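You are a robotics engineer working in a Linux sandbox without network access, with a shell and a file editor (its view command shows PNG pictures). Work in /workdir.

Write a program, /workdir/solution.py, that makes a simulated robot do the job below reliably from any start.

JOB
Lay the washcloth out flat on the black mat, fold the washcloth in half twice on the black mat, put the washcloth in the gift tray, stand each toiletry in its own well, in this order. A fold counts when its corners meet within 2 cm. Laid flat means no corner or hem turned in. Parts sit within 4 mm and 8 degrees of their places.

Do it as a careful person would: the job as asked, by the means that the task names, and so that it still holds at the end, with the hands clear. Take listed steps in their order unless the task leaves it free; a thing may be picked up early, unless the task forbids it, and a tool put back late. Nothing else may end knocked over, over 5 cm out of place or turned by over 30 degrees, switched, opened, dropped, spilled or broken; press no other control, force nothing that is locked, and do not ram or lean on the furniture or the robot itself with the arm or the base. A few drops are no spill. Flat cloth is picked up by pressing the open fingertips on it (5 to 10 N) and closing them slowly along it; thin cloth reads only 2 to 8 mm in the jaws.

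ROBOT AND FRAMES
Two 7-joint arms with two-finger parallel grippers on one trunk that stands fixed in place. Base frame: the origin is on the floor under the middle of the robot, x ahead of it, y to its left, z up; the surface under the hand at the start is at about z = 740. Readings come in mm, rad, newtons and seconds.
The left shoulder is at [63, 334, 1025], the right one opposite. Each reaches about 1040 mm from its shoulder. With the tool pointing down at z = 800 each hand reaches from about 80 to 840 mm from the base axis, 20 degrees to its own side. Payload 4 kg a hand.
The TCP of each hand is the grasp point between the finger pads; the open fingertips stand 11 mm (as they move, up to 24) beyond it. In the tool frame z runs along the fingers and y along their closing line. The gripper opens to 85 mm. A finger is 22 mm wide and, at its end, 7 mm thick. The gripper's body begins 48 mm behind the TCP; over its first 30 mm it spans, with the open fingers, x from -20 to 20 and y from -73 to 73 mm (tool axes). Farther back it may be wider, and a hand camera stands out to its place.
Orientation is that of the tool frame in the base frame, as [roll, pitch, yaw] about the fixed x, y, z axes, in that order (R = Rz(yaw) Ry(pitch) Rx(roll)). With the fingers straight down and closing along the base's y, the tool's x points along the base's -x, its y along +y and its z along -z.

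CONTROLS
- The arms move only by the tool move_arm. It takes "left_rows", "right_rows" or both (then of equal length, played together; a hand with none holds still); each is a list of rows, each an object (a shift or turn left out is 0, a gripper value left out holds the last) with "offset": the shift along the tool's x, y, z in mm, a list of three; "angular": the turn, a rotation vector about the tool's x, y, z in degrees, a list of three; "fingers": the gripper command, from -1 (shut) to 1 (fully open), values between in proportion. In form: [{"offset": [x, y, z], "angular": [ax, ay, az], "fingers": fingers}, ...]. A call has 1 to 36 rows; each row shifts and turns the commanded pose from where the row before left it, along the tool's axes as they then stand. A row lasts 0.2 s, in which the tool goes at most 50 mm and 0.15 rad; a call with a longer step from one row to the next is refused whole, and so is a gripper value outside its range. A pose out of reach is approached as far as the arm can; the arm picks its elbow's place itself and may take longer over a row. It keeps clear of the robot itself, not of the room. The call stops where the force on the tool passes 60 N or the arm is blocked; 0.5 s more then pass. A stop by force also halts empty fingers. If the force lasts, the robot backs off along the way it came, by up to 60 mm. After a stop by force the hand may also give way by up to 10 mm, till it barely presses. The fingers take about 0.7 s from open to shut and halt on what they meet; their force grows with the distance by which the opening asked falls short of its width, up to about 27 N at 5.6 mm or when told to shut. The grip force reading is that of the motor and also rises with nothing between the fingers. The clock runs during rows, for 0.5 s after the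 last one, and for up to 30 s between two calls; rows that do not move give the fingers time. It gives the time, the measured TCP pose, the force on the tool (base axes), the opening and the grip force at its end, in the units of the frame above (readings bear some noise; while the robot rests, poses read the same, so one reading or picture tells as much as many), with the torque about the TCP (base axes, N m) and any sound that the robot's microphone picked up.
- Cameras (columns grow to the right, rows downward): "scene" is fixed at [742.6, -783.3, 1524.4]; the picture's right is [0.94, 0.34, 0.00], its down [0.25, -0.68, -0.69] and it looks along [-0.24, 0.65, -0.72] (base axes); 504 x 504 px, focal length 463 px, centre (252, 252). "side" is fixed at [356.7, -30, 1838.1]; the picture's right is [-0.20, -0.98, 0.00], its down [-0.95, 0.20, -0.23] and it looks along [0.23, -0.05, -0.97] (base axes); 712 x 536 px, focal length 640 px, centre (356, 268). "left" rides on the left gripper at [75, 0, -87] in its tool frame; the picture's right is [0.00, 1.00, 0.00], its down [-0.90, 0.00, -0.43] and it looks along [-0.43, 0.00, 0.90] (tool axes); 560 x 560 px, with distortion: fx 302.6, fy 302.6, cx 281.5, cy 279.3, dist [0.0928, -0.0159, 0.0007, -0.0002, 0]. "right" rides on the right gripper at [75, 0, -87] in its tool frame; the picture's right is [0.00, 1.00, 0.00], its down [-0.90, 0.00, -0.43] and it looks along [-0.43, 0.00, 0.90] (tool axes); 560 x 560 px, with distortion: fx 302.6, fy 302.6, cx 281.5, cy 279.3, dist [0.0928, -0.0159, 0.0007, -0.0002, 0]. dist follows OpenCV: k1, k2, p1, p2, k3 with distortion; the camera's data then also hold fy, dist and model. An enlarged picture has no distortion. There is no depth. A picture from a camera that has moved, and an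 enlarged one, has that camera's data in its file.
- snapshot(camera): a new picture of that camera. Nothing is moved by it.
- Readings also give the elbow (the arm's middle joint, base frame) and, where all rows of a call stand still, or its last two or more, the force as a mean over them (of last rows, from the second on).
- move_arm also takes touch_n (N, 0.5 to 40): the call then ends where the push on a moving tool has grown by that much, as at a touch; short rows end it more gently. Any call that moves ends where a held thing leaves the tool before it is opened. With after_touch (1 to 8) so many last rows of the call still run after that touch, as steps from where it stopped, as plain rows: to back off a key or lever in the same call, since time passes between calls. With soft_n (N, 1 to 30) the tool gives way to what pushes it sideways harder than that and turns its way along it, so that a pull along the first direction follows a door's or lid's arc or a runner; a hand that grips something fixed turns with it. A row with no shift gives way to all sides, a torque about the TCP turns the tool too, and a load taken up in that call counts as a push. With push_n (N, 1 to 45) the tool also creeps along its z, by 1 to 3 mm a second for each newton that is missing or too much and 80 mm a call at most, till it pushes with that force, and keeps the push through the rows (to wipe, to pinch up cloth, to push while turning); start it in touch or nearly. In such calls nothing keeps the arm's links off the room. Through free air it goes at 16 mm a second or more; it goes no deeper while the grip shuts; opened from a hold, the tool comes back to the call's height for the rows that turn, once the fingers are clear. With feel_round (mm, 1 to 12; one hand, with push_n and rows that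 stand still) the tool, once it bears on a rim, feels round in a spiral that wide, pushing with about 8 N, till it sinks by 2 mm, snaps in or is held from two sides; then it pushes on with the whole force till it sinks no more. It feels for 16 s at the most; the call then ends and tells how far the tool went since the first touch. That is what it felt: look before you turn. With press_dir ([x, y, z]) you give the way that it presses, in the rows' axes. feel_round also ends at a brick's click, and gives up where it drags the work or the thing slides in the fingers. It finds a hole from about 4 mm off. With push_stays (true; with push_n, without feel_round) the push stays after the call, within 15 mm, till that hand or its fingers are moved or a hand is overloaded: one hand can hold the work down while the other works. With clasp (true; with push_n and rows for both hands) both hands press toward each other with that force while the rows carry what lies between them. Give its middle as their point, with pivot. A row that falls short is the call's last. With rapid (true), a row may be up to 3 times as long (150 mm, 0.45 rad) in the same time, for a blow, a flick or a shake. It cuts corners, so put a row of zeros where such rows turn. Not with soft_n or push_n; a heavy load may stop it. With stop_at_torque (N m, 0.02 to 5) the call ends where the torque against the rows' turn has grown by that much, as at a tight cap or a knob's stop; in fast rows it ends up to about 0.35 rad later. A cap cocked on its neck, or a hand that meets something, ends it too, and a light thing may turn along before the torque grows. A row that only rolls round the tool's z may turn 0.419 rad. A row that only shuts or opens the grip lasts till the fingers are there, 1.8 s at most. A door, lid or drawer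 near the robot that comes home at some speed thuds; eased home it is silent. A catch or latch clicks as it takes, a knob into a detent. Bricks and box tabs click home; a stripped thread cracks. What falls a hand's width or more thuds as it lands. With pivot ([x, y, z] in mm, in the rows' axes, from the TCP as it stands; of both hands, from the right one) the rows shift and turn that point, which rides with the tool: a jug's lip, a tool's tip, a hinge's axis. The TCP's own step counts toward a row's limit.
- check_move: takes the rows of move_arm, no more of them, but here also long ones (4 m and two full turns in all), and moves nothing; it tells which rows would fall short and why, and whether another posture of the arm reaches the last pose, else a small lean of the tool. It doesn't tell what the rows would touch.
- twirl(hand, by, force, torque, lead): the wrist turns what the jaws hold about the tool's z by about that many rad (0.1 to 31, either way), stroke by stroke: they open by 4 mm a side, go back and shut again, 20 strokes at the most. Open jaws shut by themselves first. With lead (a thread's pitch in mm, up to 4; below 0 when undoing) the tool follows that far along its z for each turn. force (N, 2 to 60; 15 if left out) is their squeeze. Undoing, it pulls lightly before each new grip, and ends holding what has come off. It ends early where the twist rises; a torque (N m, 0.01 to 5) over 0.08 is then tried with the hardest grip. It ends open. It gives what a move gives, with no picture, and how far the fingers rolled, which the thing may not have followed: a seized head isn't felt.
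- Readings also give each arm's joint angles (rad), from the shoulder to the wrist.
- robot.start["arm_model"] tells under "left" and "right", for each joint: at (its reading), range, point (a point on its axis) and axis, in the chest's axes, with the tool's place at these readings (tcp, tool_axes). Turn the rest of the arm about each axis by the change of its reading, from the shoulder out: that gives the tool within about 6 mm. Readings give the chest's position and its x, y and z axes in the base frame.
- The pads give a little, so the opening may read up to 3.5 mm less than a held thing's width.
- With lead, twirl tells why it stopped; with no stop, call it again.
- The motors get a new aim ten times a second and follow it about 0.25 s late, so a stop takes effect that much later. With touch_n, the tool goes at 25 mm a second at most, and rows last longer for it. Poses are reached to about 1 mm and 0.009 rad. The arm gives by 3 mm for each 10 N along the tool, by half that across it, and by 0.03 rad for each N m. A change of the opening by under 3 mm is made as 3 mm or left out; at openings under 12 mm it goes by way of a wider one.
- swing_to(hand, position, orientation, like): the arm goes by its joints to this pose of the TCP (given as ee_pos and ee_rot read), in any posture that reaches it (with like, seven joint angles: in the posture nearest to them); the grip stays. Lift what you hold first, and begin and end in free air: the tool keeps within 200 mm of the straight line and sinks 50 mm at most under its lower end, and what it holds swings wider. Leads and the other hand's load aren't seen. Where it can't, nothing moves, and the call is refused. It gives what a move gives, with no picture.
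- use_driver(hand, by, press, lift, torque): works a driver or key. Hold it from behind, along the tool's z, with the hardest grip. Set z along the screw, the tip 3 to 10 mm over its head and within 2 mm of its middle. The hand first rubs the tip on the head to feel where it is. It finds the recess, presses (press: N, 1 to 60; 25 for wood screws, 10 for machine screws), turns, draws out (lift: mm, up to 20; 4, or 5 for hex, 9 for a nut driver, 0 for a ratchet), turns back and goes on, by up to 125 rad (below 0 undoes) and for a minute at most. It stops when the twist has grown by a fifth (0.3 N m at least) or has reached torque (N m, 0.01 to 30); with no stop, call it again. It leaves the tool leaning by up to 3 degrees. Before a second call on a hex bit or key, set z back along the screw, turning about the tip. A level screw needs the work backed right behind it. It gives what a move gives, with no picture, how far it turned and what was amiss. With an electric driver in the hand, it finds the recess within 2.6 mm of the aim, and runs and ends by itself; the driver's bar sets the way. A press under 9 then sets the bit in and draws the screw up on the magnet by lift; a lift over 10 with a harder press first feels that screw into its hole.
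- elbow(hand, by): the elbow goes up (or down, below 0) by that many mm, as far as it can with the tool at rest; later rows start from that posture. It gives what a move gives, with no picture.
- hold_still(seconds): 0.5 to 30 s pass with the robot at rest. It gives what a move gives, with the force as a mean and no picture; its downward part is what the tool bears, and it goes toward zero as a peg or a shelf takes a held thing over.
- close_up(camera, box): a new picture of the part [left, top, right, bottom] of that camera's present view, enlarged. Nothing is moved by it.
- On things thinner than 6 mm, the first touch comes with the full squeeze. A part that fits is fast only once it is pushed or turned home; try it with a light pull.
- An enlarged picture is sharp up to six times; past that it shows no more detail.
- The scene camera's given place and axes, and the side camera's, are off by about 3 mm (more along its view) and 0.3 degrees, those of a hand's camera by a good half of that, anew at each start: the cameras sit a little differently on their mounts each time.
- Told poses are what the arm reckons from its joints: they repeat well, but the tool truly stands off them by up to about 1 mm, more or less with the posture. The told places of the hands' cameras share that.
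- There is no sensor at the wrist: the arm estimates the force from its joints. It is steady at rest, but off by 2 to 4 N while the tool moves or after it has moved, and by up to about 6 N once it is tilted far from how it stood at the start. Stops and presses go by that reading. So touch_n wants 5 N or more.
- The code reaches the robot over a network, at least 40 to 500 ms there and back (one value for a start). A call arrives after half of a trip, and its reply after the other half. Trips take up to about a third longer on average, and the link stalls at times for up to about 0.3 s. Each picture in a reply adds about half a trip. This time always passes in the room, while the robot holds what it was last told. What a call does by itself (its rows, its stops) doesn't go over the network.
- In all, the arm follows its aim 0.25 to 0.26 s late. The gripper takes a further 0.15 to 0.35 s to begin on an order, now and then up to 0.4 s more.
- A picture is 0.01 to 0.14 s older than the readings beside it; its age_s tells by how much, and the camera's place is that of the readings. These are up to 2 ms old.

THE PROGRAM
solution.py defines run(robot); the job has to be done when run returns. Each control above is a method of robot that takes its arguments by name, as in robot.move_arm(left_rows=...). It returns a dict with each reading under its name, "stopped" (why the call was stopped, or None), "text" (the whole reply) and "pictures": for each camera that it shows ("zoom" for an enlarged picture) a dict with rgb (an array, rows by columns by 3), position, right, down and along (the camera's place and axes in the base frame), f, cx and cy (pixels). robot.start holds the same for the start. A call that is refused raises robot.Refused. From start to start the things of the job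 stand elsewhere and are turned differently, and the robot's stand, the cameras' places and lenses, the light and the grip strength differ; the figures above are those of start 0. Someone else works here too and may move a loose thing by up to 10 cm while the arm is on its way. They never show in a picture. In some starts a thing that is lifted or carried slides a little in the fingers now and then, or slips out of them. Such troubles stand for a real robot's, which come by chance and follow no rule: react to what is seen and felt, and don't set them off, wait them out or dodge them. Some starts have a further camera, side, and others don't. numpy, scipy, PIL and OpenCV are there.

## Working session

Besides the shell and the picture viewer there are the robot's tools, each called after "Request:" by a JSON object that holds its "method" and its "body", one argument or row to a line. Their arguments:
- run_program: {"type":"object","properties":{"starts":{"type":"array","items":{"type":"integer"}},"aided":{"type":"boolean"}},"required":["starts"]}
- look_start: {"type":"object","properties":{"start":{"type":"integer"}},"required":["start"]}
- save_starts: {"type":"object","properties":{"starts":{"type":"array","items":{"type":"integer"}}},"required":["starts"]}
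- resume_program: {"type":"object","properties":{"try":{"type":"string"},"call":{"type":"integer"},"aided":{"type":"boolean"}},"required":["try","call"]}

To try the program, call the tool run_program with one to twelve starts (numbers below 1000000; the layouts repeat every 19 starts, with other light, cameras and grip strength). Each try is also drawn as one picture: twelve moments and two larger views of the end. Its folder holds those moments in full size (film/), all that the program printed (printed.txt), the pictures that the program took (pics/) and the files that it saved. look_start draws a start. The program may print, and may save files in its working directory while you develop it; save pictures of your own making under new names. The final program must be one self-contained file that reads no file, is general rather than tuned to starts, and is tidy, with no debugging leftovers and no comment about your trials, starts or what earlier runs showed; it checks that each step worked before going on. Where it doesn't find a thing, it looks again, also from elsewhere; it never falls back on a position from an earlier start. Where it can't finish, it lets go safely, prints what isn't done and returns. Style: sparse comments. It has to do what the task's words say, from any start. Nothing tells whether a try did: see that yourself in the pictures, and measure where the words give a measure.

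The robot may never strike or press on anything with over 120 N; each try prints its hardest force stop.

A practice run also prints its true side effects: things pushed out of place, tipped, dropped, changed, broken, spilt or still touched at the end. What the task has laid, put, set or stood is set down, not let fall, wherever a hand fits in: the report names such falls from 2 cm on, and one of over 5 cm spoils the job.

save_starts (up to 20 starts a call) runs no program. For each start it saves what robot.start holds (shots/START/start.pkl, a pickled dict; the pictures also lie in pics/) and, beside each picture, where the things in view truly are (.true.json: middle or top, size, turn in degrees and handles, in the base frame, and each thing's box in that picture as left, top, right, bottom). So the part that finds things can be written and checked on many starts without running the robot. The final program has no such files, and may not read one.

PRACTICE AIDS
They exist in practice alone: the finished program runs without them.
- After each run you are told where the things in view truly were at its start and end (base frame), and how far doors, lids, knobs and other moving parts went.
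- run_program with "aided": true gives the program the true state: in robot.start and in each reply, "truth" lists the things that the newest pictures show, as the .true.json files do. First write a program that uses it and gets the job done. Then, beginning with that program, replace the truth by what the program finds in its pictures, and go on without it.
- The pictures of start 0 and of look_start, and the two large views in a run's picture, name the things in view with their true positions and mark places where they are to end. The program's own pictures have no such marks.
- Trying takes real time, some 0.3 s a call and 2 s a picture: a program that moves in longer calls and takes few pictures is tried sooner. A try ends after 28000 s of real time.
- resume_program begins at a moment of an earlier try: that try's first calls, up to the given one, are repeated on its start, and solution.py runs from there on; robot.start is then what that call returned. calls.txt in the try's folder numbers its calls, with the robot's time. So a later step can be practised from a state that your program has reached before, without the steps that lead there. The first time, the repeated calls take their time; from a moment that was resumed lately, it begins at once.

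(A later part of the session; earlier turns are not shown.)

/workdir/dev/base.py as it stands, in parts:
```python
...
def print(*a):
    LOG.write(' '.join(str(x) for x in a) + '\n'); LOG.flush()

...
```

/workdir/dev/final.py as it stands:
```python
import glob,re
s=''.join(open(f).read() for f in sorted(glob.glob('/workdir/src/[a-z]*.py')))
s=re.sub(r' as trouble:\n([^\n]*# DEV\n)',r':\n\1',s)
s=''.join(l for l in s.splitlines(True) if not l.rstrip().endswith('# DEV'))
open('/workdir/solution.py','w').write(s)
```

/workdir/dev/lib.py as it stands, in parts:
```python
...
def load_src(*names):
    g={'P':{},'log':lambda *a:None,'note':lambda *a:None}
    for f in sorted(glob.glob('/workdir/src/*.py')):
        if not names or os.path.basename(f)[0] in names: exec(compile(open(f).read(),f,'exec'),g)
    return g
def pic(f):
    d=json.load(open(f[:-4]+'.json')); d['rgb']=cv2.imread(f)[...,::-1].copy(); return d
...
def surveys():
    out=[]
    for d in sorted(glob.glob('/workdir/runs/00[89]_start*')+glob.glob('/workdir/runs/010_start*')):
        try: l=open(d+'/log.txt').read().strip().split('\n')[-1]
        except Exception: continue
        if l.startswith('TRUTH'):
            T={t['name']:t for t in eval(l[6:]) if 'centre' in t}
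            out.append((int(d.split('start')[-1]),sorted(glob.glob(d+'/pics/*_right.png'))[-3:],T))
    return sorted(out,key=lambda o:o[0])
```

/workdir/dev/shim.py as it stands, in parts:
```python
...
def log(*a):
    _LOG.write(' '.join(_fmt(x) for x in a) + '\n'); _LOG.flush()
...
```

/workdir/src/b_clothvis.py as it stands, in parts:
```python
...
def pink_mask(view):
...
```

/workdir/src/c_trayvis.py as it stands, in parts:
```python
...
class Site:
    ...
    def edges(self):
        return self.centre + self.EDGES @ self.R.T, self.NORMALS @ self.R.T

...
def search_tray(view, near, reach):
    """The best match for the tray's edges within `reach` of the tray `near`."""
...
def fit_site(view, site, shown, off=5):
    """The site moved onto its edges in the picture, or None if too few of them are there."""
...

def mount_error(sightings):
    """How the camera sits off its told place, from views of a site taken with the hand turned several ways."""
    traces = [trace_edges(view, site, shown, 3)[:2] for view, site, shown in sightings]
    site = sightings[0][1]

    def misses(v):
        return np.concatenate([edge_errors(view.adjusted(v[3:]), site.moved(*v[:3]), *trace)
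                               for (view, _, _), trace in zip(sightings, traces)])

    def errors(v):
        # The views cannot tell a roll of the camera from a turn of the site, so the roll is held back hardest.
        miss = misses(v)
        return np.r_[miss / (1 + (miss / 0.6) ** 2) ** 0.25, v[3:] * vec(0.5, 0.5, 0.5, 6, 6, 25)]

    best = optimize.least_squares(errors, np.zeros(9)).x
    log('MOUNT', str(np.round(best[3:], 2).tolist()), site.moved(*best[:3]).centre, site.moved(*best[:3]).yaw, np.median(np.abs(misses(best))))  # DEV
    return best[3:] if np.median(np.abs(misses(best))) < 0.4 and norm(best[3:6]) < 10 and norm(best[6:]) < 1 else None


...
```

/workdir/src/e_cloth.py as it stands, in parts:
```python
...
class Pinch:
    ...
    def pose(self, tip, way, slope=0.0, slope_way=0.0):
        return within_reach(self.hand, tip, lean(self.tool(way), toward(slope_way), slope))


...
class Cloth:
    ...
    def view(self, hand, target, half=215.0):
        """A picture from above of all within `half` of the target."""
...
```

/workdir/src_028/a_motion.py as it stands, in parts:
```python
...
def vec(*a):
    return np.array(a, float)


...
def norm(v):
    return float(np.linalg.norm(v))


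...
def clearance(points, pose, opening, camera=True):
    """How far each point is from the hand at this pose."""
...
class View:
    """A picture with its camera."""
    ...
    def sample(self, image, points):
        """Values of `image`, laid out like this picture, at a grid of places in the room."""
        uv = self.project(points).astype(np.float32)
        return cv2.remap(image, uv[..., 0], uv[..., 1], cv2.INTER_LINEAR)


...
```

```bash
cd /workdir && cat src/f_items.py
```

```text
# ---------------------------------------------------------------- handling the toiletries

HAND = 'right'
LEVEL = np.eye(3)[:2]


class Grasp:
    """A hold from above on a standing toiletry, leaned no more than the arm needs."""

    def __init__(self, thing, yaw, higher):
        self.width = thing.size[1]
        self.opening = self.width + 16
        self.height = max(thing.height - 22, TRAY_TOP - WELL_FLOOR + 3 + tip_length(self.width)) + higher
        self.R = within_reach(HAND, thing.point(self.height - 10), down(yaw))[1]

    def pose(self, thing, above=0.0):
        pads = thing.point(self.height - 12)
        return pads - 12 * self.R[:, 2] + UP * above, self.R


def holding(pose, thing, goal):
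    """The pose at which a hand that holds the thing from `pose` has brought it to `goal`."""
    rotation = goal.R @ thing.R.T
    return goal.foot + rotation @ (pose[0] - thing.foot), rotation @ pose[1]


def raised(pose, by):
    return pose[0] + UP * by, pose[1]


def reachable(pose):
    return within_reach(HAND, pose[0] + tip_length(0) * pose[1][:, 2], pose[1])


class Finder:
    """Keeps track of the tray and the toiletries."""

    def __init__(self, rig):
        self.rig = rig
        self.tray = self.cast = None
        self.things, self.doubts = {}, {}
        self.placed, self.handled = set(), set()

    def look(self, target, eye):
        self.rig.rise([HAND], SAFE_Z)
        self.rig.travel({HAND: self.rig.vantage(HAND, target, eye, (-90, 90))}, OPEN)
        return self.rig.snap(HAND)

    def seated(self, name):
        return Thing(name, self.tray.spot(WELL_ROW, WELLS[name][0], WELL_FLOOR), self.tray.R @ turn(UP, 90),
                     TRAY_TOP - WELL_FLOOR)

    def over_tray(self, points, margin=0.0):
        return np.all(np.abs(self.tray.local(points)[..., :2]) < TRAY / 2 + margin, -1)

    def shown(self, view, tray, held=None):
        """Which of the tray's edge points are hidden by neither the hand, the cloth nor a toiletry."""
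        points, cloth = tray.edges()[0], pink_mask(view)
        cover = np.zeros(view.rgb.shape[:2], np.uint8) if cloth is None else np.uint8(cloth)
        for thing in [self.seated(name) for name in self.placed] + [held] * bool(held):
            cv2.fillConvexPoly(cover, cv2.convexHull(np.int32(view.project(thing.surface()))), 1)
        return (self.rig.unhidden(HAND, view, points)
                & (view.sample(cv2.dilate(cover, None, iterations=5), points[None])[0] == 0))

    def track_tray(self, view, held=None, reach=0):
        tray = search_tray(view, self.tray, reach) if reach else self.tray
        tray = fit_site(view, tray, self.shown(view, tray, held))
        self.tray = tray or self.tray
        return tray is not None

    def follow_tray(self, view, held=None):
        return self.track_tray(view, held) or self.track_tray(view, held, 130)

    def find_tray(self):
        near = self.tray
        for x, y in ((0, 0), (100, -120), (-100, -120), (0, 120), (0, -300)):
            self.tray = near.moved(x, y, 0)
            view = self.look(self.tray.spot(0, -30, TRAY_TOP), self.tray.spot(-20, -50, TRAY_TOP + 420))
            if self.track_tray(view, reach=200):
                self.cast = colour_cast(view, self.tray)
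                P['cast'] = self.cast  # DEV
                return
        self.tray = near
        raise Trouble('the tray was not found')

    def calibrate(self):
        """Learns the camera's errors by turning the hand over the wells."""
        def sight(view):
            return (self.tray, self.shown(view, self.tray)) if self.follow_tray(view) else (None, None)

        for higher in (0, 40):
            if self.rig.calibrate(HAND, [within_reach(HAND, self.tray.spot(WELL_ROW, 0, TRAY_TOP + z + higher), down(yaw))
                                         for yaw, z in ((-90, 126), (0, 101), (90, 86))], sight):
                break

    def in_well(self, name, sights):
        seated = self.seated(name)
        seen = fit_thing(seated, sights, LEVEL, step=2, finest=0.25)
        log('RESULT well', name[:4], (seen.foot - seated.foot)[:2], seen.score, seen.quality)  # DEV
        return seen.score > 0.3 and norm(seen.foot - seated.foot) < 3.5

    def check_wells(self):
        """Looks at the wells from two sides, and notes which toiletries stand in theirs."""
        self.find_tray()
        sights = []
        for x in (-100, 70):
            view = self.look(self.tray.spot(WELL_ROW, 0, TRAY_TOP), self.tray.spot(WELL_ROW + x, 0, TRAY_TOP + 300))
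            self.track_tray(view)
            sights.append(Colours(view, self.cast))
        self.placed = {name for name in WELLS if self.in_well(name, sights)}

    def identify(self, name, sights):
        floors = TABLE, TRAY_TOP - 6
        found = search_thing(name, sights, attitudes(name), floors) or search_thing(name, sights, LEANS, floors, np.eye(3))
        return max(found, key=lambda thing: thing.score + 0.04 * thing.upright, default=None)

    def survey(self):
        """Finds the toiletries that are not in their wells."""
        doubts, self.doubts, self.things, sights = self.doubts, {}, {}, []
        wanted = [name for name in WELLS if name not in self.placed]
        for target, eye in (((60, -160), (-30, -250)), ((90, -160), (150, -250)), ((60, -140), (60, -120)),
                            ((-120, -60), (-190, -160)), ((250, -100), (210, -200)), ((60, 40), (150, 0)),
                            ((60, 40), (-60, 0)), ((60, -350), (0, -350)), ((60, -350), (140, -350))):
            view = self.look(self.tray.spot(*target, TABLE), self.tray.spot(*eye, TABLE + 440))
            sights.append(Colours(view, self.cast))
            for earlier, name in itertools.product(sights[-3:-1], wanted):
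                thing = name not in self.things and self.identify(name, [earlier, sights[-1]])
                if thing and self.over_tray(thing.middle, 350) and norm(thing.middle - doubts.get(name, 0)) > 20:
                    self.things[name] = thing.resting(TABLE) if thing.lowest() < TABLE + 12 else thing
            if len(self.things) == len(wanted):
                break
        log('RESULT survey', len(sights), [(n[:4], t.quality) for n, t in self.things.items()])  # DEV

    def inspect(self, thing):
        """Looks closely, from three sides, at a toiletry that may lie or lean anyhow."""
        sights = []
        for angle in heading(thing.R[:, 0]) + vec(180, 90, 0):
            self.rig.rise([HAND], SAFE_Z)
            eye = at(thing.middle + toward(angle) * 110, TABLE + 290)
            self.rig.travel({HAND: self.rig.vantage(HAND, thing.middle, eye, (-90, 90))}, OPEN)
            sights.append(Colours(self.rig.zoom(HAND, square(thing.middle, 85)), self.cast))
        seen = self.identify(thing.name, sights)
        if seen is None:
            self.doubts[thing.name] = thing.middle
            raise Trouble(f'the {thing.name} is no longer where it was seen')
        free = fit_thing(fit_thing(seen, sights, np.eye(3), seen.R.T), sights, np.eye(3), seen.R.T, 2)
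        if abs(seen.lowest() - TABLE) < 5 and free.R[:, 2] @ seen.R[:, 2] > 0.98:
            free = seen.resting(TABLE)
        thing = self.things[thing.name] = free if free.round else read_label(free, sights)
        log_thing(self.rig, 'inspect', thing)  # DEV
        return thing

    def spot_thing(self, thing, reach):
        """Looks again at a toiletry; None if it is not within about `reach` of where it was."""
        sights = [Colours(self.rig.zoom(HAND, np.vstack([square(thing.middle, reach + 40), thing.surface()])), self.cast)]
        found = [fit_thing(thing, sights, LEVEL, [UP], 2)]
        if reach > 20:
            ways = [R for R in attitudes(thing.name) if R[2, 2] > 0.5]
            found += search_thing(thing.name, sights, ways, [thing.lowest()])
        best = max(found, key=lambda t: t.score * convincing(t) * (norm(t.foot - thing.foot) < reach + 15))
        log_thing(self.rig, 'spot', best)  # DEV
        return best if convincing(best) or reach < 20 and best.score > 0.33 else None


class Packer(Finder):
    """Stands the toiletries in their wells."""

    def obstacles(self, name):
        others = [self.seated(n) for n in self.placed] + [t for n, t in self.things.items() if n != name]
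        return np.vstack([self.tray.edges()[0]] + [thing.surface() for thing in others])

    def choose_grasp(self, thing):
        obstacles = self.obstacles(thing.name)
        far = self.tray.local(thing.foot)[0] > 170

        def merit(grasp):
            p, R = grasp.pose(thing)
            ahead = self.tray.R[:, 0] @ R
            return (min(clearance(obstacles, (p, R), grasp.opening).min(), 16) / 4 + 10 * min(0.06, ease(HAND, p, R))
                    - 8 * abs(R[2, 1]) - 2 * abs(R[2, 0]) - grasp.height / 12 - abs(wrap(heading(R[:, 0]) + 90)) / 400
                    - far * (2 * max(0, ahead[0]) + 0.5 * abs(ahead[1])))

        yaws = range(0, 360, 15) if thing.round else heading(thing.R[:, 0]) + vec(0, 180)
        return max((Grasp(thing, yaw, higher) for yaw in yaws for higher in (0, 17 * (not thing.round))), key=merit)

    def pick(self, name):
        """Closes in on a standing toiletry, looking again at each stage, and takes hold of it."""
        rig, thing = self.rig, self.things[name]
        for _ in range(4):
            grasp = self.choose_grasp(thing)
            rig.rise([HAND], SAFE_Z)
            rig.travel({HAND: within_reach(HAND, at(thing.foot, max(SAFE_Z - 24, thing.point(thing.height + 70)[2])),
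                                           grasp.R)}, grasp.opening)
            for above, reach in ((thing.height - grasp.height + 34, 100), (0, 10), (None, 10)):
                before, thing = thing, self.spot_thing(thing, reach)
                if thing is None and reach > 20:
                    raise Trouble(f'the {name} is no longer where it was seen')
                if thing is None or norm(thing.foot - before.foot) > (10 if reach > 20 else 3):
                    thing = self.things[name] = thing or before
                    break
                if above is None:
                    return self.close_on(before, grasp.height - 12, grasp.width)
                if not rig.go(HAND, *grasp.pose(thing, above), **({} if above else {'touch_n': 7})):
                    break
        raise Trouble(f'the hand did not get round the {name}')

    def grip(self, name, width):
        self.handled.add(name)
        self.rig.fingers([HAND], 0)
        if abs(self.rig.width(HAND) - width) > 3.5:
            raise Trouble(f'the {name} is not held squarely')

    def close_on(self, thing, height, width):
        """Grips a standing toiletry at this height, and returns it as the pads have squared it."""
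        self.grip(thing.name, width)
        p, R = self.rig.pose(HAND)
        axis = unit(np.cross(R[:, 1], np.cross(thing.R[:, 2], R[:, 1])))
        pads = thing.point(height)
        pads -= R[:, 1] * ((pads - p) @ R[:, 1])
        return Thing(thing.name, pads - axis * height, np.c_[np.cross(R[:, 1], axis), R[:, 1], axis])

    def bear(self, name, poses, **options):
        """Takes the held toiletry gently through these poses of the hand; False if the hand was stopped."""
        width = self.rig.width(HAND)
        for pose in poses:
            done = self.rig.play({HAND: self.rig.route(HAND, *pose, None, 18)}, **options)
            if self.rig.width(HAND) < width - 3 or 'left the tool' in str(self.rig.state['stopped']):
                raise Trouble(f'the {name} slipped out of the fingers')
            if not done and self.rig.state['stopped']:
                return False
        return True

    def way_round(self, thing, goal):
        """A waypoint for the foot of a carried toiletry: low, clear of the others, and not over the cloth."""
        obstacles = self.obstacles(thing.name)
        obstacles = obstacles[obstacles[:, 2] > TRAY_TOP + 4]
        room = thing.size[1] / 2 + 26
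        room = np.where(self.over_tray(obstacles), np.minimum(room, np.linalg.norm((obstacles - goal)[:, :2], axis=1) - 1), room)
        vias = [self.tray.spot(x, y, 0) for x in range(-148, 183, 30) for y in range(-280, -110, 25)]
        choices = []
        for via in [(thing.foot + goal) / 2] + vias:
            path = np.vstack([np.linspace(thing.foot, via, 25), np.linspace(via, goal, 25)])
            near = spatial.distance.cdist(obstacles[:, :2], path[:, :2]).min(1) < room
            z = obstacles[near, 2].max(initial=TRAY_TOP) + 16
            toll = 1 + self.over_tray(path, 15) * (1 + 3 * (self.tray.local(path)[:, 0] < WELL_ROW - 20))
            choices.append((np.linalg.norm(np.diff(path[:, :2], axis=0), axis=1) @ toll[1:] + 6 * z, at(via, z)))
        return min(choices, key=lambda choice: choice[0])[1]

    def insert(self, held, hold, over):
        """Lowers the held toiletry, which is above its well, till it stands on the floor of it."""
        rig = self.rig

        def now():
            return held.carried(hold, rig.pose(HAND))

        before = self.seated(held.name).foot
        if not self.follow_tray(rig.snap(HAND), now()) or norm(self.seated(held.name).foot - before) > 15:
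            return False
        self.bear(held.name, [over(TRAY_TOP + 14)])
        self.track_tray(rig.zoom(HAND, np.vstack([square(at(now().foot, TRAY_TOP), 65), now().surface()])), now())
        self.bear(held.name, [over(WELL_FLOOR - 8)], touch_n=7)
        log('RESULT depth', held.name[:4], now().foot - self.seated(held.name).foot)  # DEV
        if now().foot[2] > TRAY_TOP - 7:
            rig.call('move_arm', right_rows=[{}] * 4, push_n=8, feel_round=5, press_dir=(-rig.pose(HAND)[1][2]).tolist())
            log('RESULT felt', now().foot - self.seated(held.name).foot)  # DEV
        return now().foot[2] < TRAY_TOP - 6

    def place(self, held):
        """Carries the held toiletry to its well; if it will not go in, sets it down again where it stood."""
        rig, name = self.rig, held.name
        hold = rig.pose(HAND)

        def over(z):
            seated = self.seated(name)
            return raised(holding(hold, held, seated), z - seated.foot[2])

        via = self.way_round(held, self.seated(name).foot)
        end = over(via[2])
        way = [raised(hold, 12), reachable(raised(hold, via[2] - held.foot[2])),
               reachable((end[0] + at(via - self.seated(name).foot, 0), end[1])), end]
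        passed = list(itertools.takewhile(lambda pose: self.bear(name, [pose]), way))
        if len(passed) < len(way) or not self.insert(held, hold, over):
            self.bear(name, passed[::-1])
            self.bear(name, [raised(hold, -5)], touch_n=7)
            raise Trouble(f'the {name} did not go into its well')
        self.let_go()
        self.placed.add(name)
        del self.things[name]
        view = rig.snap(HAND)
        if not (self.follow_tray(view) and self.in_well(name, [Colours(view, self.cast)])):
            raise Trouble(f'the {name} does not stand in its well')

    def set_down(self):
        """Lowers whatever is still held till it bears on something, and lets go."""
        rig = self.rig
        if rig.width(HAND) > 14 and rig.state[HAND + '_gripper_force'] > 15 and rig.force(HAND)[2] < 5:
            rig.go(HAND, at(rig.pose(HAND)[0], TABLE + 15), touch_n=6)
        self.let_go()

    def let_go(self):
        self.rig.fingers([HAND], min(OPEN, self.rig.width(HAND) + 14))
        self.rig.rise([HAND], SAFE_Z + 20)

    def side_holds(self, thing):
        """The poses, each with its width, in which the hand could take a toiletry that lies or leans."""
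        if not thing.round:
            lines = [(thing.R[:, k], thing.size[k]) for k in range(3)]
        elif abs(thing.R[2, 2]) > 0.98:
            lines = [(unit(np.cross(thing.R[:, 2], toward(a))), thing.size[0]) for a in range(0, 180, 30)]
        else:
            lines = [(unit(np.cross(thing.R[:, 2], UP)), thing.size[0]), (thing.R[:, 2], thing.height)]
        by_wells = self.over_tray(thing.middle) and self.tray.local(thing.middle)[0] > WELL_ROW - 40
        floor = max(thing.lowest(), TRAY_TOP * by_wells)
        for (line, width), sign, tilt in itertools.product(lines, (1, -1), range(-55, 56, 5)):
            if abs(line[2]) < 0.5 and width < OPEN - 8:
                along = turn(line, tilt) @ unit(line * line[2] - UP)
                R = np.c_[np.cross(sign * line, along), sign * line, along]
                tip = thing.middle + along * 9
                tip += UP * max(0, floor + 2.5 + 11 * abs(R[2, 0]) + (width / 2 + 14) * abs(line[2]) - tip[2])
                if (tip - thing.middle) @ along > 0:
                    yield (tcp(tip, R, width), R), width

    def surroundings(self, thing):
        """The obstacles, with walls for the things that stand behind and beside the work."""
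        back = max(200, self.tray.local(thing.middle)[0] + 25)
        walls = [self.tray.spot(back + 0.3 * z, y, TABLE + z) for y in range(-125, 400, 25) for z in range(0, 280, 20)]
        walls += [self.tray.spot(x, -440, TABLE + z) for x in range(-100, 350, 25) for z in range(0, 210, 20)]
        return np.vstack([self.obstacles(thing.name)[::2], walls])

    def shifts(self, thing):
        """Ways to set a fallen toiletry on the table, standing or lying: each a merit, a hold, its width and a goal."""
        obstacles = self.surroundings(thing)

        def over_table(pose):
            return pose[0][2] + min(np.array([(100, 0, -72), (-45, 0, -78)]) @ pose[1][2]) - TABLE - 8

        def room(pose, width):
            free = min(15, 150 * ease(HAND, *pose), 150 * ease(HAND, *raised(pose, 70)), over_table(pose))
            return min(free, clearance(obstacles, pose, width + 12).min() - 1) if free > 0 else free - 1

        def room_to_stand(lying):
            way, width = -lying.R[:, 2], lying.size[1]
            stood = lying.moved(0, turn(np.cross(UP, way), 90)).resting(TABLE)
            tools = [lean(down(heading(way) + a), way, tilt) for a in (0, 180) for tilt in (35, 45, 55)]
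            poses = [(tcp(lying.middle + 9 * R[:, 2], R, width), R) for R in tools]
            return max(min(room(pose, width), over_table(holding(pose, lying, stood))) for pose in poses)

        spots = [self.tray.spot(x, y, TABLE) for x in range(-90, 191, 70) for y in (-175, -225)] + [at(thing.middle, TABLE)]
        spots = [spot for spot in spots if not self.over_tray(spot) and np.linalg.norm((obstacles - spot)[:, :2], axis=1).min() > 60]
        holds = sorted(((room(*hold), *hold) for hold in self.side_holds(thing)), key=lambda h: 6 * h[1][1][2, 2] - h[0])
        for k, (free, pose, width) in enumerate(holds):
            line = pose[1][:, 1]
            endwise = abs(line @ thing.R[:, 2]) > 0.5
            top = -pose[1][:, 2] if endwise else thing.R[:, 2]
            pitches = [0] * (k < 4) if endwise else [0] * bool(free > 0) + [90, -90] * bool(k < 4 or free > 0 > top[2] + 0.7)
            for pitch, yaw in itertools.product(pitches, range(0, 360, 30)):
                rotation = turn(UP, yaw) @ turn((0, 1, 0), pitch) @ np.array([np.cross(line, top), line, top])
                if (rotation @ pose[1])[2, 2] > -0.55:
                    continue
                for spot in spots:
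                    goal = thing.moved(spot - thing.middle, rotation).resting(TABLE)
                    after = room(holding(pose, thing, goal), width)
                    promise = 50 if goal.upright or after < 2 else room_to_stand(goal)
                    if min(after, promise) >= 2:
                        yield free + after + promise - norm(spot - thing.middle) / 25, pose, width, goal

    def plan_righting(self, thing):
        """The best shift that stands the toiletry up, or else lays it so that the next one can."""
        plans = sorted(self.shifts(thing), key=lambda plan: -plan[0])
        if not plans:
            raise Trouble(f'there is no room to stand the {thing.name} up')
        log('RESULT plan', len(plans), plans[0][0])  # DEV
        for _, pose, width, goal in plans[:40:3]:
            if goal.upright or any(further[-1].upright for further in self.shifts(goal)):
                return pose, width, goal
        return plans[0][1:]

    def shift(self, thing, pose, width, goal):
        """Takes a toiletry with the hand at this pose and sets it down as `goal`."""
        rig, name = self.rig, thing.name
        opening = min(OPEN, width + 12)
        rig.rise([HAND], SAFE_Z)
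        rig.travel({HAND: reachable(raised(pose, SAFE_Z - pose[0][2]))}, opening)
        rig.travel({HAND: raised(pose, 70)}, opening)
        seen = self.spot_thing(thing, 10)
        if seen is None or norm(seen.middle - thing.middle) > 8:
            raise Trouble(f'the {name} is no longer where it was seen')
        pose, thing = holding(pose, thing, seen), seen
        rig.go(HAND, *raised(pose, 45))
        rig.go(HAND, *pose, touch_n=7)
        if norm(rig.pose(HAND)[0] - pose[0]) > 7:
            return self.coax(thing)
        self.grip(name, width)
        hold = rig.pose(HAND)
        end = holding(hold, thing, goal)
        obstacles = self.obstacles(name)
        near = spatial.distance.cdist(obstacles[:, :2], np.linspace(hold[0], end[0], 30)[:, :2]).min(1) < 150
        z = obstacles[near, 2].max(initial=TABLE) + 65
        out = thing.R[:, 2] if thing.R[2, 2] > 0.7 else UP
        self.bear(name, [(hold[0] + out * 22, hold[1])] + [reachable((at(p, z), R)) for p, R in (hold, end)] + [raised(end, 20)])
        self.set_down()
        self.things[name] = goal

    def coax(self, thing):
        """With the shut fingertips on its top, draws a toiletry away from what leaves the fingers no room."""
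        rig, obstacles = self.rig, self.surroundings(thing)
        away = at(thing.middle - obstacles[np.argmin(np.linalg.norm(obstacles - thing.middle, axis=1))], 0)
        start = max(-6, 13 - norm(away))
        tip = at(thing.middle + unit(away) * start, thing.surface()[:, 2].max())
        top = max((within_reach(HAND, tip, down(heading(away) + a)) for a in (0, 180)),
                  key=lambda pose: min(100 * ease(HAND, *pose), clearance(obstacles, pose, 0).min()))
        rig.rise([HAND], SAFE_Z)
        rig.travel({HAND: reachable(raised(top, SAFE_Z - top[0][2]))}, 0)
        rig.go(HAND, *raised(top, 30))
        rig.go(HAND, *raised(top, -10), touch_n=5)
        rig.go(HAND, rig.pose(HAND)[0] + unit(away) * max(10, 20 - 2 * start), step=3, push_n=4)
        rig.rise([HAND], SAFE_Z)
        log('RESULT coaxed')  # DEV

    def stand_up(self, name):
        """Sees to it that the toiletry stands upright on the table."""
        thing = self.things[name]
        if np.allclose(thing.R[:, 2], UP) and thing.lowest() < TABLE + 1 and name not in self.handled:
            return
        for _ in range(6):
            thing = self.inspect(self.things[name])
            if thing.upright and thing.lowest() < TABLE + 5:
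                return
            self.shift(thing, *self.plan_righting(thing))
        raise Trouble(f'the {name} could not be stood up')

    def pack(self):
        """Places the toiletries one by one, and looks at everything anew after each mishap."""
        mishaps = dict.fromkeys(WELLS, 0)
        for _ in range(12):
            self.survey()
            for name in sorted(self.things, key=lambda n: (mishaps[n] - 2 * self.over_tray(self.things[n].middle), -WELLS[n][0])):
                try:
                    self.stand_up(name)
                    self.place(self.pick(name))
                except Trouble as trouble:
                    log('TROUBLE', trouble)  # DEV
                    mishaps[name] += 1
                    self.set_down()
                    break
            self.check_wells()
            if len(self.placed) == len(WELLS):
                return
        raise Trouble('not in their wells: ' + ', '.join(name for name in WELLS if name not in self.placed))
```

```bash
cd /workdir; for s in 51 52 40; do echo == $s; grep -n "MOUNT\|INROOM\|^.*MAT " runs/032_start$s/log.txt | head; ls runs/032_start$s/pics | grep png | head -14 | tr '\n' ' '; echo; done; cat dev/shim.py | head -60
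```

```text
== 51
3:MAT ([554.6, 91.3, 742.0], [361.1, 356.7], 0.20)
6:MAT ([554.5, 80.3, 742.0], [360.0, 379.8], 0.10)
16:MOUNT [0.47, -0.4, 1.67, 0.06, 0.09, 0.02] [553.5, 80.9, 0.0] 0.20
17:INROOM [-0.1, 0.5]
31:MOUNT [6.22, -0.11, -0.95, 0.35, 2.25, -4.67] [526.1, -232.2, 0.0] 0.19
32:INROOM [-1.2, -1.0]
000_left.png 000_right.png 000_scene.png 000_side.png 002_left.png 004_left.png 007_left.png 009_left.png 012_left.png 015_right.png 018_right.png 020_right.png 023_right.png 026_zoom.png 
== 52
3:MAT ([646.5, 69.0, 742.0], [357.7, 308.2], -0.32)
6:MAT ([647.9, 33.8, 742.0], [357.8, 378.2], -0.22)
16:MOUNT [-3.5, -1.54, -0.7, -0.07, -0.37, 0.92] [650.6, 31.8, 0.0] 0.18
17:INROOM [-0.0, 0.6]
31:MOUNT [-1.13, -1.46, -1.65, 0.39, -0.05, -0.28] [625.3, -291.0, 0.0] 0.32
32:INROOM [-0.3, -1.2]
000_left.png 000_right.png 000_scene.png 000_side.png 002_left.png 004_left.png 007_left.png 009_left.png 012_left.png 016_right.png 018_right.png 021_right.png 023_right.png 027_zoom.png 
== 40
3:MAT ([451.7, 226.9, 742.0], [363.2, 375.2], -0.02)
22:MOUNT [2.02, 0.71, -2.26, -0.09, -0.0, 0.04] [426.7, -89.4, 0.0] 0.16
23:INROOM [1.2, 0.7]
000_left.png 000_right.png 000_scene.png 000_side.png 002_left.png 005_left.png 007_left.png 011_right.png 014_right.png 016_right.png 019_right.png 022_zoom.png 025_zoom.png 027_zoom.png 

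import time as _time
_LOG = open('log.txt', 'w'); _T0 = _time.time(); _N = [0]; VERBOSE = [1]
np.set_printoptions(precision=1, suppress=True, linewidth=200)
def _fmt(x):
    if isinstance(x, (float, np.floating)): return '%.2f' % x
    if isinstance(x, np.ndarray): return str(np.round(x.astype(float), 1).tolist())
    if isinstance(x, (list, tuple)): return '(' + ', '.join(_fmt(v) for v in x) + ')'
    return str(x)
def log(*a):
    _LOG.write(' '.join(_fmt(x) for x in a) + '\n'); _LOG.flush()
_PREV = {}
def truth(rig, name, key='centre'):
    for t in rig.state.get('truth') or []:
        if t['name'] == name and key in t: return t
def note(rig, name, rep):
    _N[0] += 1
    s = '#%d %s' % (_N[0], name[:5])
    if 't' in rep:
        s += ' t=%.1f r=%d' % (rep['t'], _time.time() - _T0)
        for h in HANDS:
            cur = np.array(rep[h + '_ee_pos'] + [rep[h + '_width'], rep[h + '_gripper_force'] / 3, rep[h + '_joint angles'][6] * 30])
            if h not in _PREV or np.abs(cur - _PREV[h]).max() > 0.7:
                s += ' | %s %s F%s w%.1f g%.0f' % (h[0].upper(), rep[h + '_ee_pos'], rep[h + '_force'], rep[h + '_width'], rep[h + '_gripper_force'])
                if VERBOSE[0] > 1: s += ' q%s' % np.round(rep[h + '_joint angles'], 1).tolist()
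            _PREV[h] = cur
        t = truth(rig, 'washcloth')
        if t:
            c = np.array(t['own_corners']).astype(int)
            if 'c' not in _PREV or np.abs(c - _PREV['c']).max() > 1:
                s += ' | C ' + ' '.join(','.join(map(str, v)) for v in c) + ' o%.2f top%d' % (t['lies_open'], t['top_z']); _PREV['c'] = c
    for t in rep.get('truth') or []:
        if (t['name'] in PARTS or t['name'] == 'gift tray') and 'centre' in t:
            c = np.array(t['centre'] + [t['tilt']])
            if t['name'] not in _PREV or np.abs(c - _PREV[t['name']]).max() > 0.5:
                p, R = rig.pose('right'); rel = (c[:3] - p) @ R
                s += ' | %s %s' % (t['name'][:4], c.astype(int).tolist()) + (' in%s' % np.round(rel, 1).tolist() if norm(rel) < 60 else '')
            _PREV[t['name']] = c
    log(s.replace(', ', ','))
    for l in rep['text'].split('\n'):
        if not l.startswith(('t:', 'left_', 'right_', 'chest', 'taken')) and 'joints allow' not in l and 'of its own' not in l:
            log('   >>', l.split('; the commanded')[0][:220])
def show(rig, cam, Pt, r):
    if not SHOW[0]: return
    if cam not in _PREV:
        try: _PREV[cam] = View(rig.robot.start['pictures'][cam]) if cam in rig.robot.start['pictures'] else View(rig.call('snapshot', camera=cam)['pictures'][cam])
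        except Exception: return
    view = _PREV[cam]; uv = view.project(Pt + r * np.vstack([np.eye(3), -np.eye(3)]))
    half = min((uv.max(0) - uv.min(0)).max() / 2, view.size.min() / 2)
    mid = np.clip((uv.max(0) + uv.min(0)) / 2, half, view.size - half)
    v = rig.call('close_up', camera=cam, box=[int(round(v)) for v in (*(mid - half), *(mid + half))])['pictures']['zoom']
    cv2.imwrite('show_%03d.jpg' % _N[0], v['rgb'][..., ::-1])
SHOW = [1]
def corners(rig): return np.array(truth(rig, 'washcloth')['own_corners'], float)
P = {}
def log_corners(rig, cs):
    C = corners(rig) if truth(rig, 'washcloth') else np.zeros((1, 3))
    for c in cs:
        k = np.argmin(np.linalg.norm((C - c.point)[:, :2], axis=1))
        log('CORNER', c.point[:2], 'true', k, 'err', int(norm((C[k] - c.point)[:2])), 'score', int(c.score), 'h', int(c.height), 'ang', int(c.angle), 'rad', c.radius, 'len', *c.lengths)
```

```bash
cd /workdir && cat > dev/t_mount.py <<'EOF'
from lib import *
import re
g=load_src(); globals().update(g)
out=[]
g['log']=lambda *a: out.append(a) if a[0]=='MOUNT' else None
class R:
    def __init__(s,p,Rm): s.p=p; s.R=Rm
def unhidden(view,points,pose):
    rays = points - view.origin
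    rays /= np.linalg.norm(rays, axis=1, keepdims=True)
    depths = norm(pose[0] - view.origin) * np.linspace(0.4, 1.4, 40)
    steps = view.origin + rays[:, None] * depths[:, None]
    return clearance(steps, pose, 85, False).min(1) > 3
def pose_of(view):
    A=np.array([[0,1,0],[-0.902,0,-0.431],[-0.431,0,0.902]])
    Rm=view.axes.T@A
    return view.origin-Rm@vec(75,0,-87),Rm
for d in sorted(glob.glob('/workdir/runs/032_start*'))+sorted(glob.glob('/workdir/runs/031_start*')):
    L=open(d+'/log.txt').read().split('\n')
    ms=[l for l in L if l.startswith('MOUNT')]
    for hand,m in zip(('left','right')[2-len(ms[:2]):],ms):
        fs=sorted(glob.glob(d+'/pics/*_%s.png'%hand))[1:]
        if hand=='left':
            first=sorted(glob.glob(d+'/pics/*_right.png'))[1]
            fs=[f for f in fs if f<first][-3:]
        else: fs=fs[1:4]
        k=L.index(m); t=[l for l in L[:k] if l.startswith('TRAY')][-1]
        x,y,yaw=[float(v) for v in re.findall(r'-?\d+\.\d+',t)[:3]]
        S=[]
        for f in fs:
            v=View(pic(f)); site=(Mat if hand=='left' else Tray)(x,y,yaw)
            pts=site.edges()[0]; shown=unhidden(v,pts,pose_of(v)); cloth=pink_mask(v)
            if cloth is not None: shown&=v.sample(cv2.dilate(np.uint8(cloth),None,iterations=6),pts[None])[0]==0
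            s2=fit_site(v,site,shown,10 if hand=='left' else 5)
            if s2 is None and hand=='right': s2=fit_site(v,search_tray(v,site,130),shown)
            S.append((v,s2,shown))
        if any(s[1] is None for s in S): print(d[-7:],hand,'nofit'); continue
        r=g['mount_error'](S); o=out[-1]
        print(d[-7:],hand[0],m[6:].split(']')[0]+']','->',o[1],np.round(o[2][:2],1),'%.2f %.2f'%(o[3],o[4]),r is not None)
EOF
cd dev && python3 t_mount.py
```

```text
start15 l [-0.34, -1.53, 1.75, 0.05, 0.04, 0.04] -> [-0.39, -1.49, 1.75, 0.04, 0.04, 0.0] [501.1 280.5] 0.17 0.16 True
start15 r [-0.16, -1.3, 0.3, -0.2, 0.16, 0.04] -> [-0.21, -1.47, 0.33, -0.16, 0.15, 0.0] [475.8 -37.7] 0.09 0.17 True
start30 l [0.64, 0.79, -0.14, -0.06, 0.32, 0.03] -> [0.02, 0.71, -0.16, -0.05, 0.25, 0.0] [550.9 180.3] -0.01 0.17 True
start30 r [-0.14, 2.2, -3.08, -0.13, -0.15, -0.02] -> [0.09, 1.79, -3.01, -0.04, -0.1, -0.0] [ 525.9 -140.6] 0.24 0.17 True
start38 l [-0.95, -0.67, 0.07, 0.06, -0.17, -0.02] -> [-0.54, -0.61, 0.09, 0.06, -0.13, -0.0] [550.6  80.6] 0.04 0.17 True
start38 r [-0.44, 0.78, -0.6, -0.03, 0.01, -0.01] -> [-0.46, 0.7, -0.61, -0.01, 0.0, -0.0] [ 525.1 -241. ] 0.18 0.16 True
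start39 l [0.51, -1.4, 0.49, 0.12, 0.06, 0.16] -> [0.15, -1.23, 0.53, 0.1, 0.06, 0.0] [601.8 179.4] -0.16 0.17 True
start39 r [-1.04, 1.05, -2.92, 0.16, 0.03, 0.01] -> [-1.23, 1.26, -2.93, 0.12, -0.02, -0.0] [ 576.6 -139.1] -0.04 0.20 True
start40 r [2.02, 0.71, -2.26, -0.09, -0.0, 0.04] -> [2.01, 0.65, -2.24, -0.07, -0.0, 0.0] [426.7 -89.3] -0.05 0.17 True
start49 left nofit
start49 r [-0.65, 1.47, -6.3, 0.09, -0.17, 0.01] -> [-0.74, 1.59, -6.11, 0.06, -0.19, -0.0] [ 527.3 -139.7] -0.50 0.21 True
start51 l [0.47, -0.4, 1.67, 0.06, 0.09, 0.02] -> [0.27, -0.34, 1.67, 0.05, 0.07, 0.0] [553.5  80.9] 0.07 0.21 True
start51 r [6.22, -0.11, -0.95, 0.35, 2.25, -4.67] -> [-0.68, -0.04, -1.09, 0.27, -0.01, -0.0] [ 525.6 -240.5] 0.27 0.24 True
start52 l [-3.5, -1.54, -0.7, -0.07, -0.37, 0.92] -> [-2.98, -1.94, -0.81, -0.01, -0.01, 0.0] [650.6  31.8] -0.19 0.20 True
start52 r [-1.13, -1.46, -1.65, 0.39, -0.05, -0.28] -> [-1.48, -0.96, -1.72, 0.28, -0.17, -0.01] [ 625.2 -291.5] 0.13 0.33 True
start15 l [-2.11, -0.88, 1.81, -0.01, -0.15, -0.05] -> [-1.44, -0.93, 1.77, -0.0, -0.09, -0.0] [501.  280.9] 0.20 0.19 True
start15 r [0.03, -1.54, 0.4, -0.15, 0.17, 0.04] -> [-0.07, -1.61, 0.42, -0.13, 0.15, 0.0] [475.7 -37.6] 0.07 0.18 True
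start37 left nofit
start37 r [-1.37, 1.57, -1.8, -0.19, 0.18, 0.06] -> [-1.36, 1.36, -1.77, -0.14, 0.19, 0.0] [524.3 -88.9] -0.01 0.15 True
start38 l [-1.78, -0.59, 0.19, 0.05, -0.26, -0.03] -> [-1.06, -0.53, 0.2, 0.04, -0.18, -0.0] [550.5  80.8] 0.07 0.17 True
start38 r [-0.44, 0.88, -0.73, -0.02, 0.05, -0.01] -> [-0.39, 0.83, -0.73, -0.01, 0.06, 0.0] [ 525.  -240.9] 0.13 0.17 True
start42 l [0.62, 0.99, 2.74, 0.15, -0.03, -0.02] -> [0.68, 1.08, 2.76, 0.13, -0.02, -0.0] [601.9 130.7] 0.16 0.16 True
start42 r [-1.84, -1.24, -2.02, 0.05, 0.13, -0.01] -> [-1.92, -1.16, -2.0, 0.03, 0.11, 0.0] [ 574.9 -188.6] 0.02 0.22 True
start43 l [0.61, 1.86, 1.4, -0.1, 0.1, 0.04] -> [0.59, 1.58, 1.29, -0.07, 0.11, 0.0] [499.8 129.9] -0.12 0.19 True
start43 r [1.06, -0.1, 0.65, 0.17, 0.14, 0.06] -> [1.0, 0.1, 0.64, 0.13, 0.14, 0.0] [ 476.2 -189. ] -0.18 0.16 True
start44 left nofit
start44 r [-1.02, 1.06, -0.11, -0.1, 0.09, -0.01] -> [-0.98, 0.99, -0.1, -0.08, 0.1, 0.0] [ 524.8 -140. ] -0.27 0.17 True
start45 l [-1.94, -0.64, 0.24, -0.07, -0.12, 0.03] -> [-1.61, -0.65, 0.23, -0.07, -0.07, -0.0] [451.9 231.5] -0.07 0.19 True
start45 r [-0.19, 1.19, 2.54, -0.08, 0.24, 0.06] -> [-0.27, 1.09, 2.54, -0.06, 0.22, 0.01] [425.3 -88.6] -0.05 0.17 True
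start47 l [-1.17, -0.18, -1.1, 0.09, 0.11, 0.03] -> [-1.26, -0.07, -1.08, 0.08, 0.11, 0.0] [401.7 129.5] -0.06 0.18 True
start47 r [0.16, -0.47, 1.07, -0.03, -0.04, 0.0] -> [0.21, -0.49, 1.07, -0.03, -0.02, -0.0] [ 375.5 -189. ] 0.03 0.17 True
start48 l [2.87, -0.28, 1.69, 0.07, 0.4, -0.05] -> [1.74, -0.29, 1.66, 0.07, 0.25, 0.0] [450.5 180.2] -0.05 0.19 True
start48 r [0.21, 1.19, 1.07, -0.0, 0.05, 0.02] -> [0.18, 1.19, 1.08, -0.0, 0.04, 0.0] [ 426.3 -138.9] 0.05 0.18 True
_start8 l [-5.48, 1.23, 0.58, -0.02, -0.61, -0.18] -> [-3.14, 1.18, 0.47, -0.01, -0.37, -0.01] [451.  230.7] 0.24 0.23 True
_start8 r [0.03, -1.4, -0.88, 0.03, 0.12, -0.11] -> [-0.14, -1.31, -0.88, 0.01, 0.06, -0.0] [425.  -89.6] -0.21 0.23 True
```

```bash
cd /workdir && cat dev/final.sh && sh dev/final.sh && wc -l solution.py && grep -c "DEV\|log(" solution.py; cp solution.py dev/final_033.py; cp -r src src_033
```

```text
cd /workdir; python3 dev/final.py; python3 -m py_compile solution.py; grep -n -E "[^.]\blog\(|\bP\[|DEV|imwrite|truth|_N\[" solution.py; python3 dev/lint.py; wc -l solution.py; date
long lines 10 133
1981 solution.py
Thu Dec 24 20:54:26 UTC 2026
1981 solution.py
4
```

```bash
cd /workdir && grep -n "DEV\|log(" solution.py
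```

```text
408:    c = np.log(rgb.astype(np.float32) + 4)
589:    light = np.log(view.sample(view.rgb.astype(np.float32).mean(2), grid) + 10)
723:    light = np.log(view.sample(cv2.GaussianBlur(view.rgb[..., 1].astype(np.float32), (0, 0), 1), grid) + 10)
823:        self['white'] = np.log(rgb[..., 1] + 10)
```

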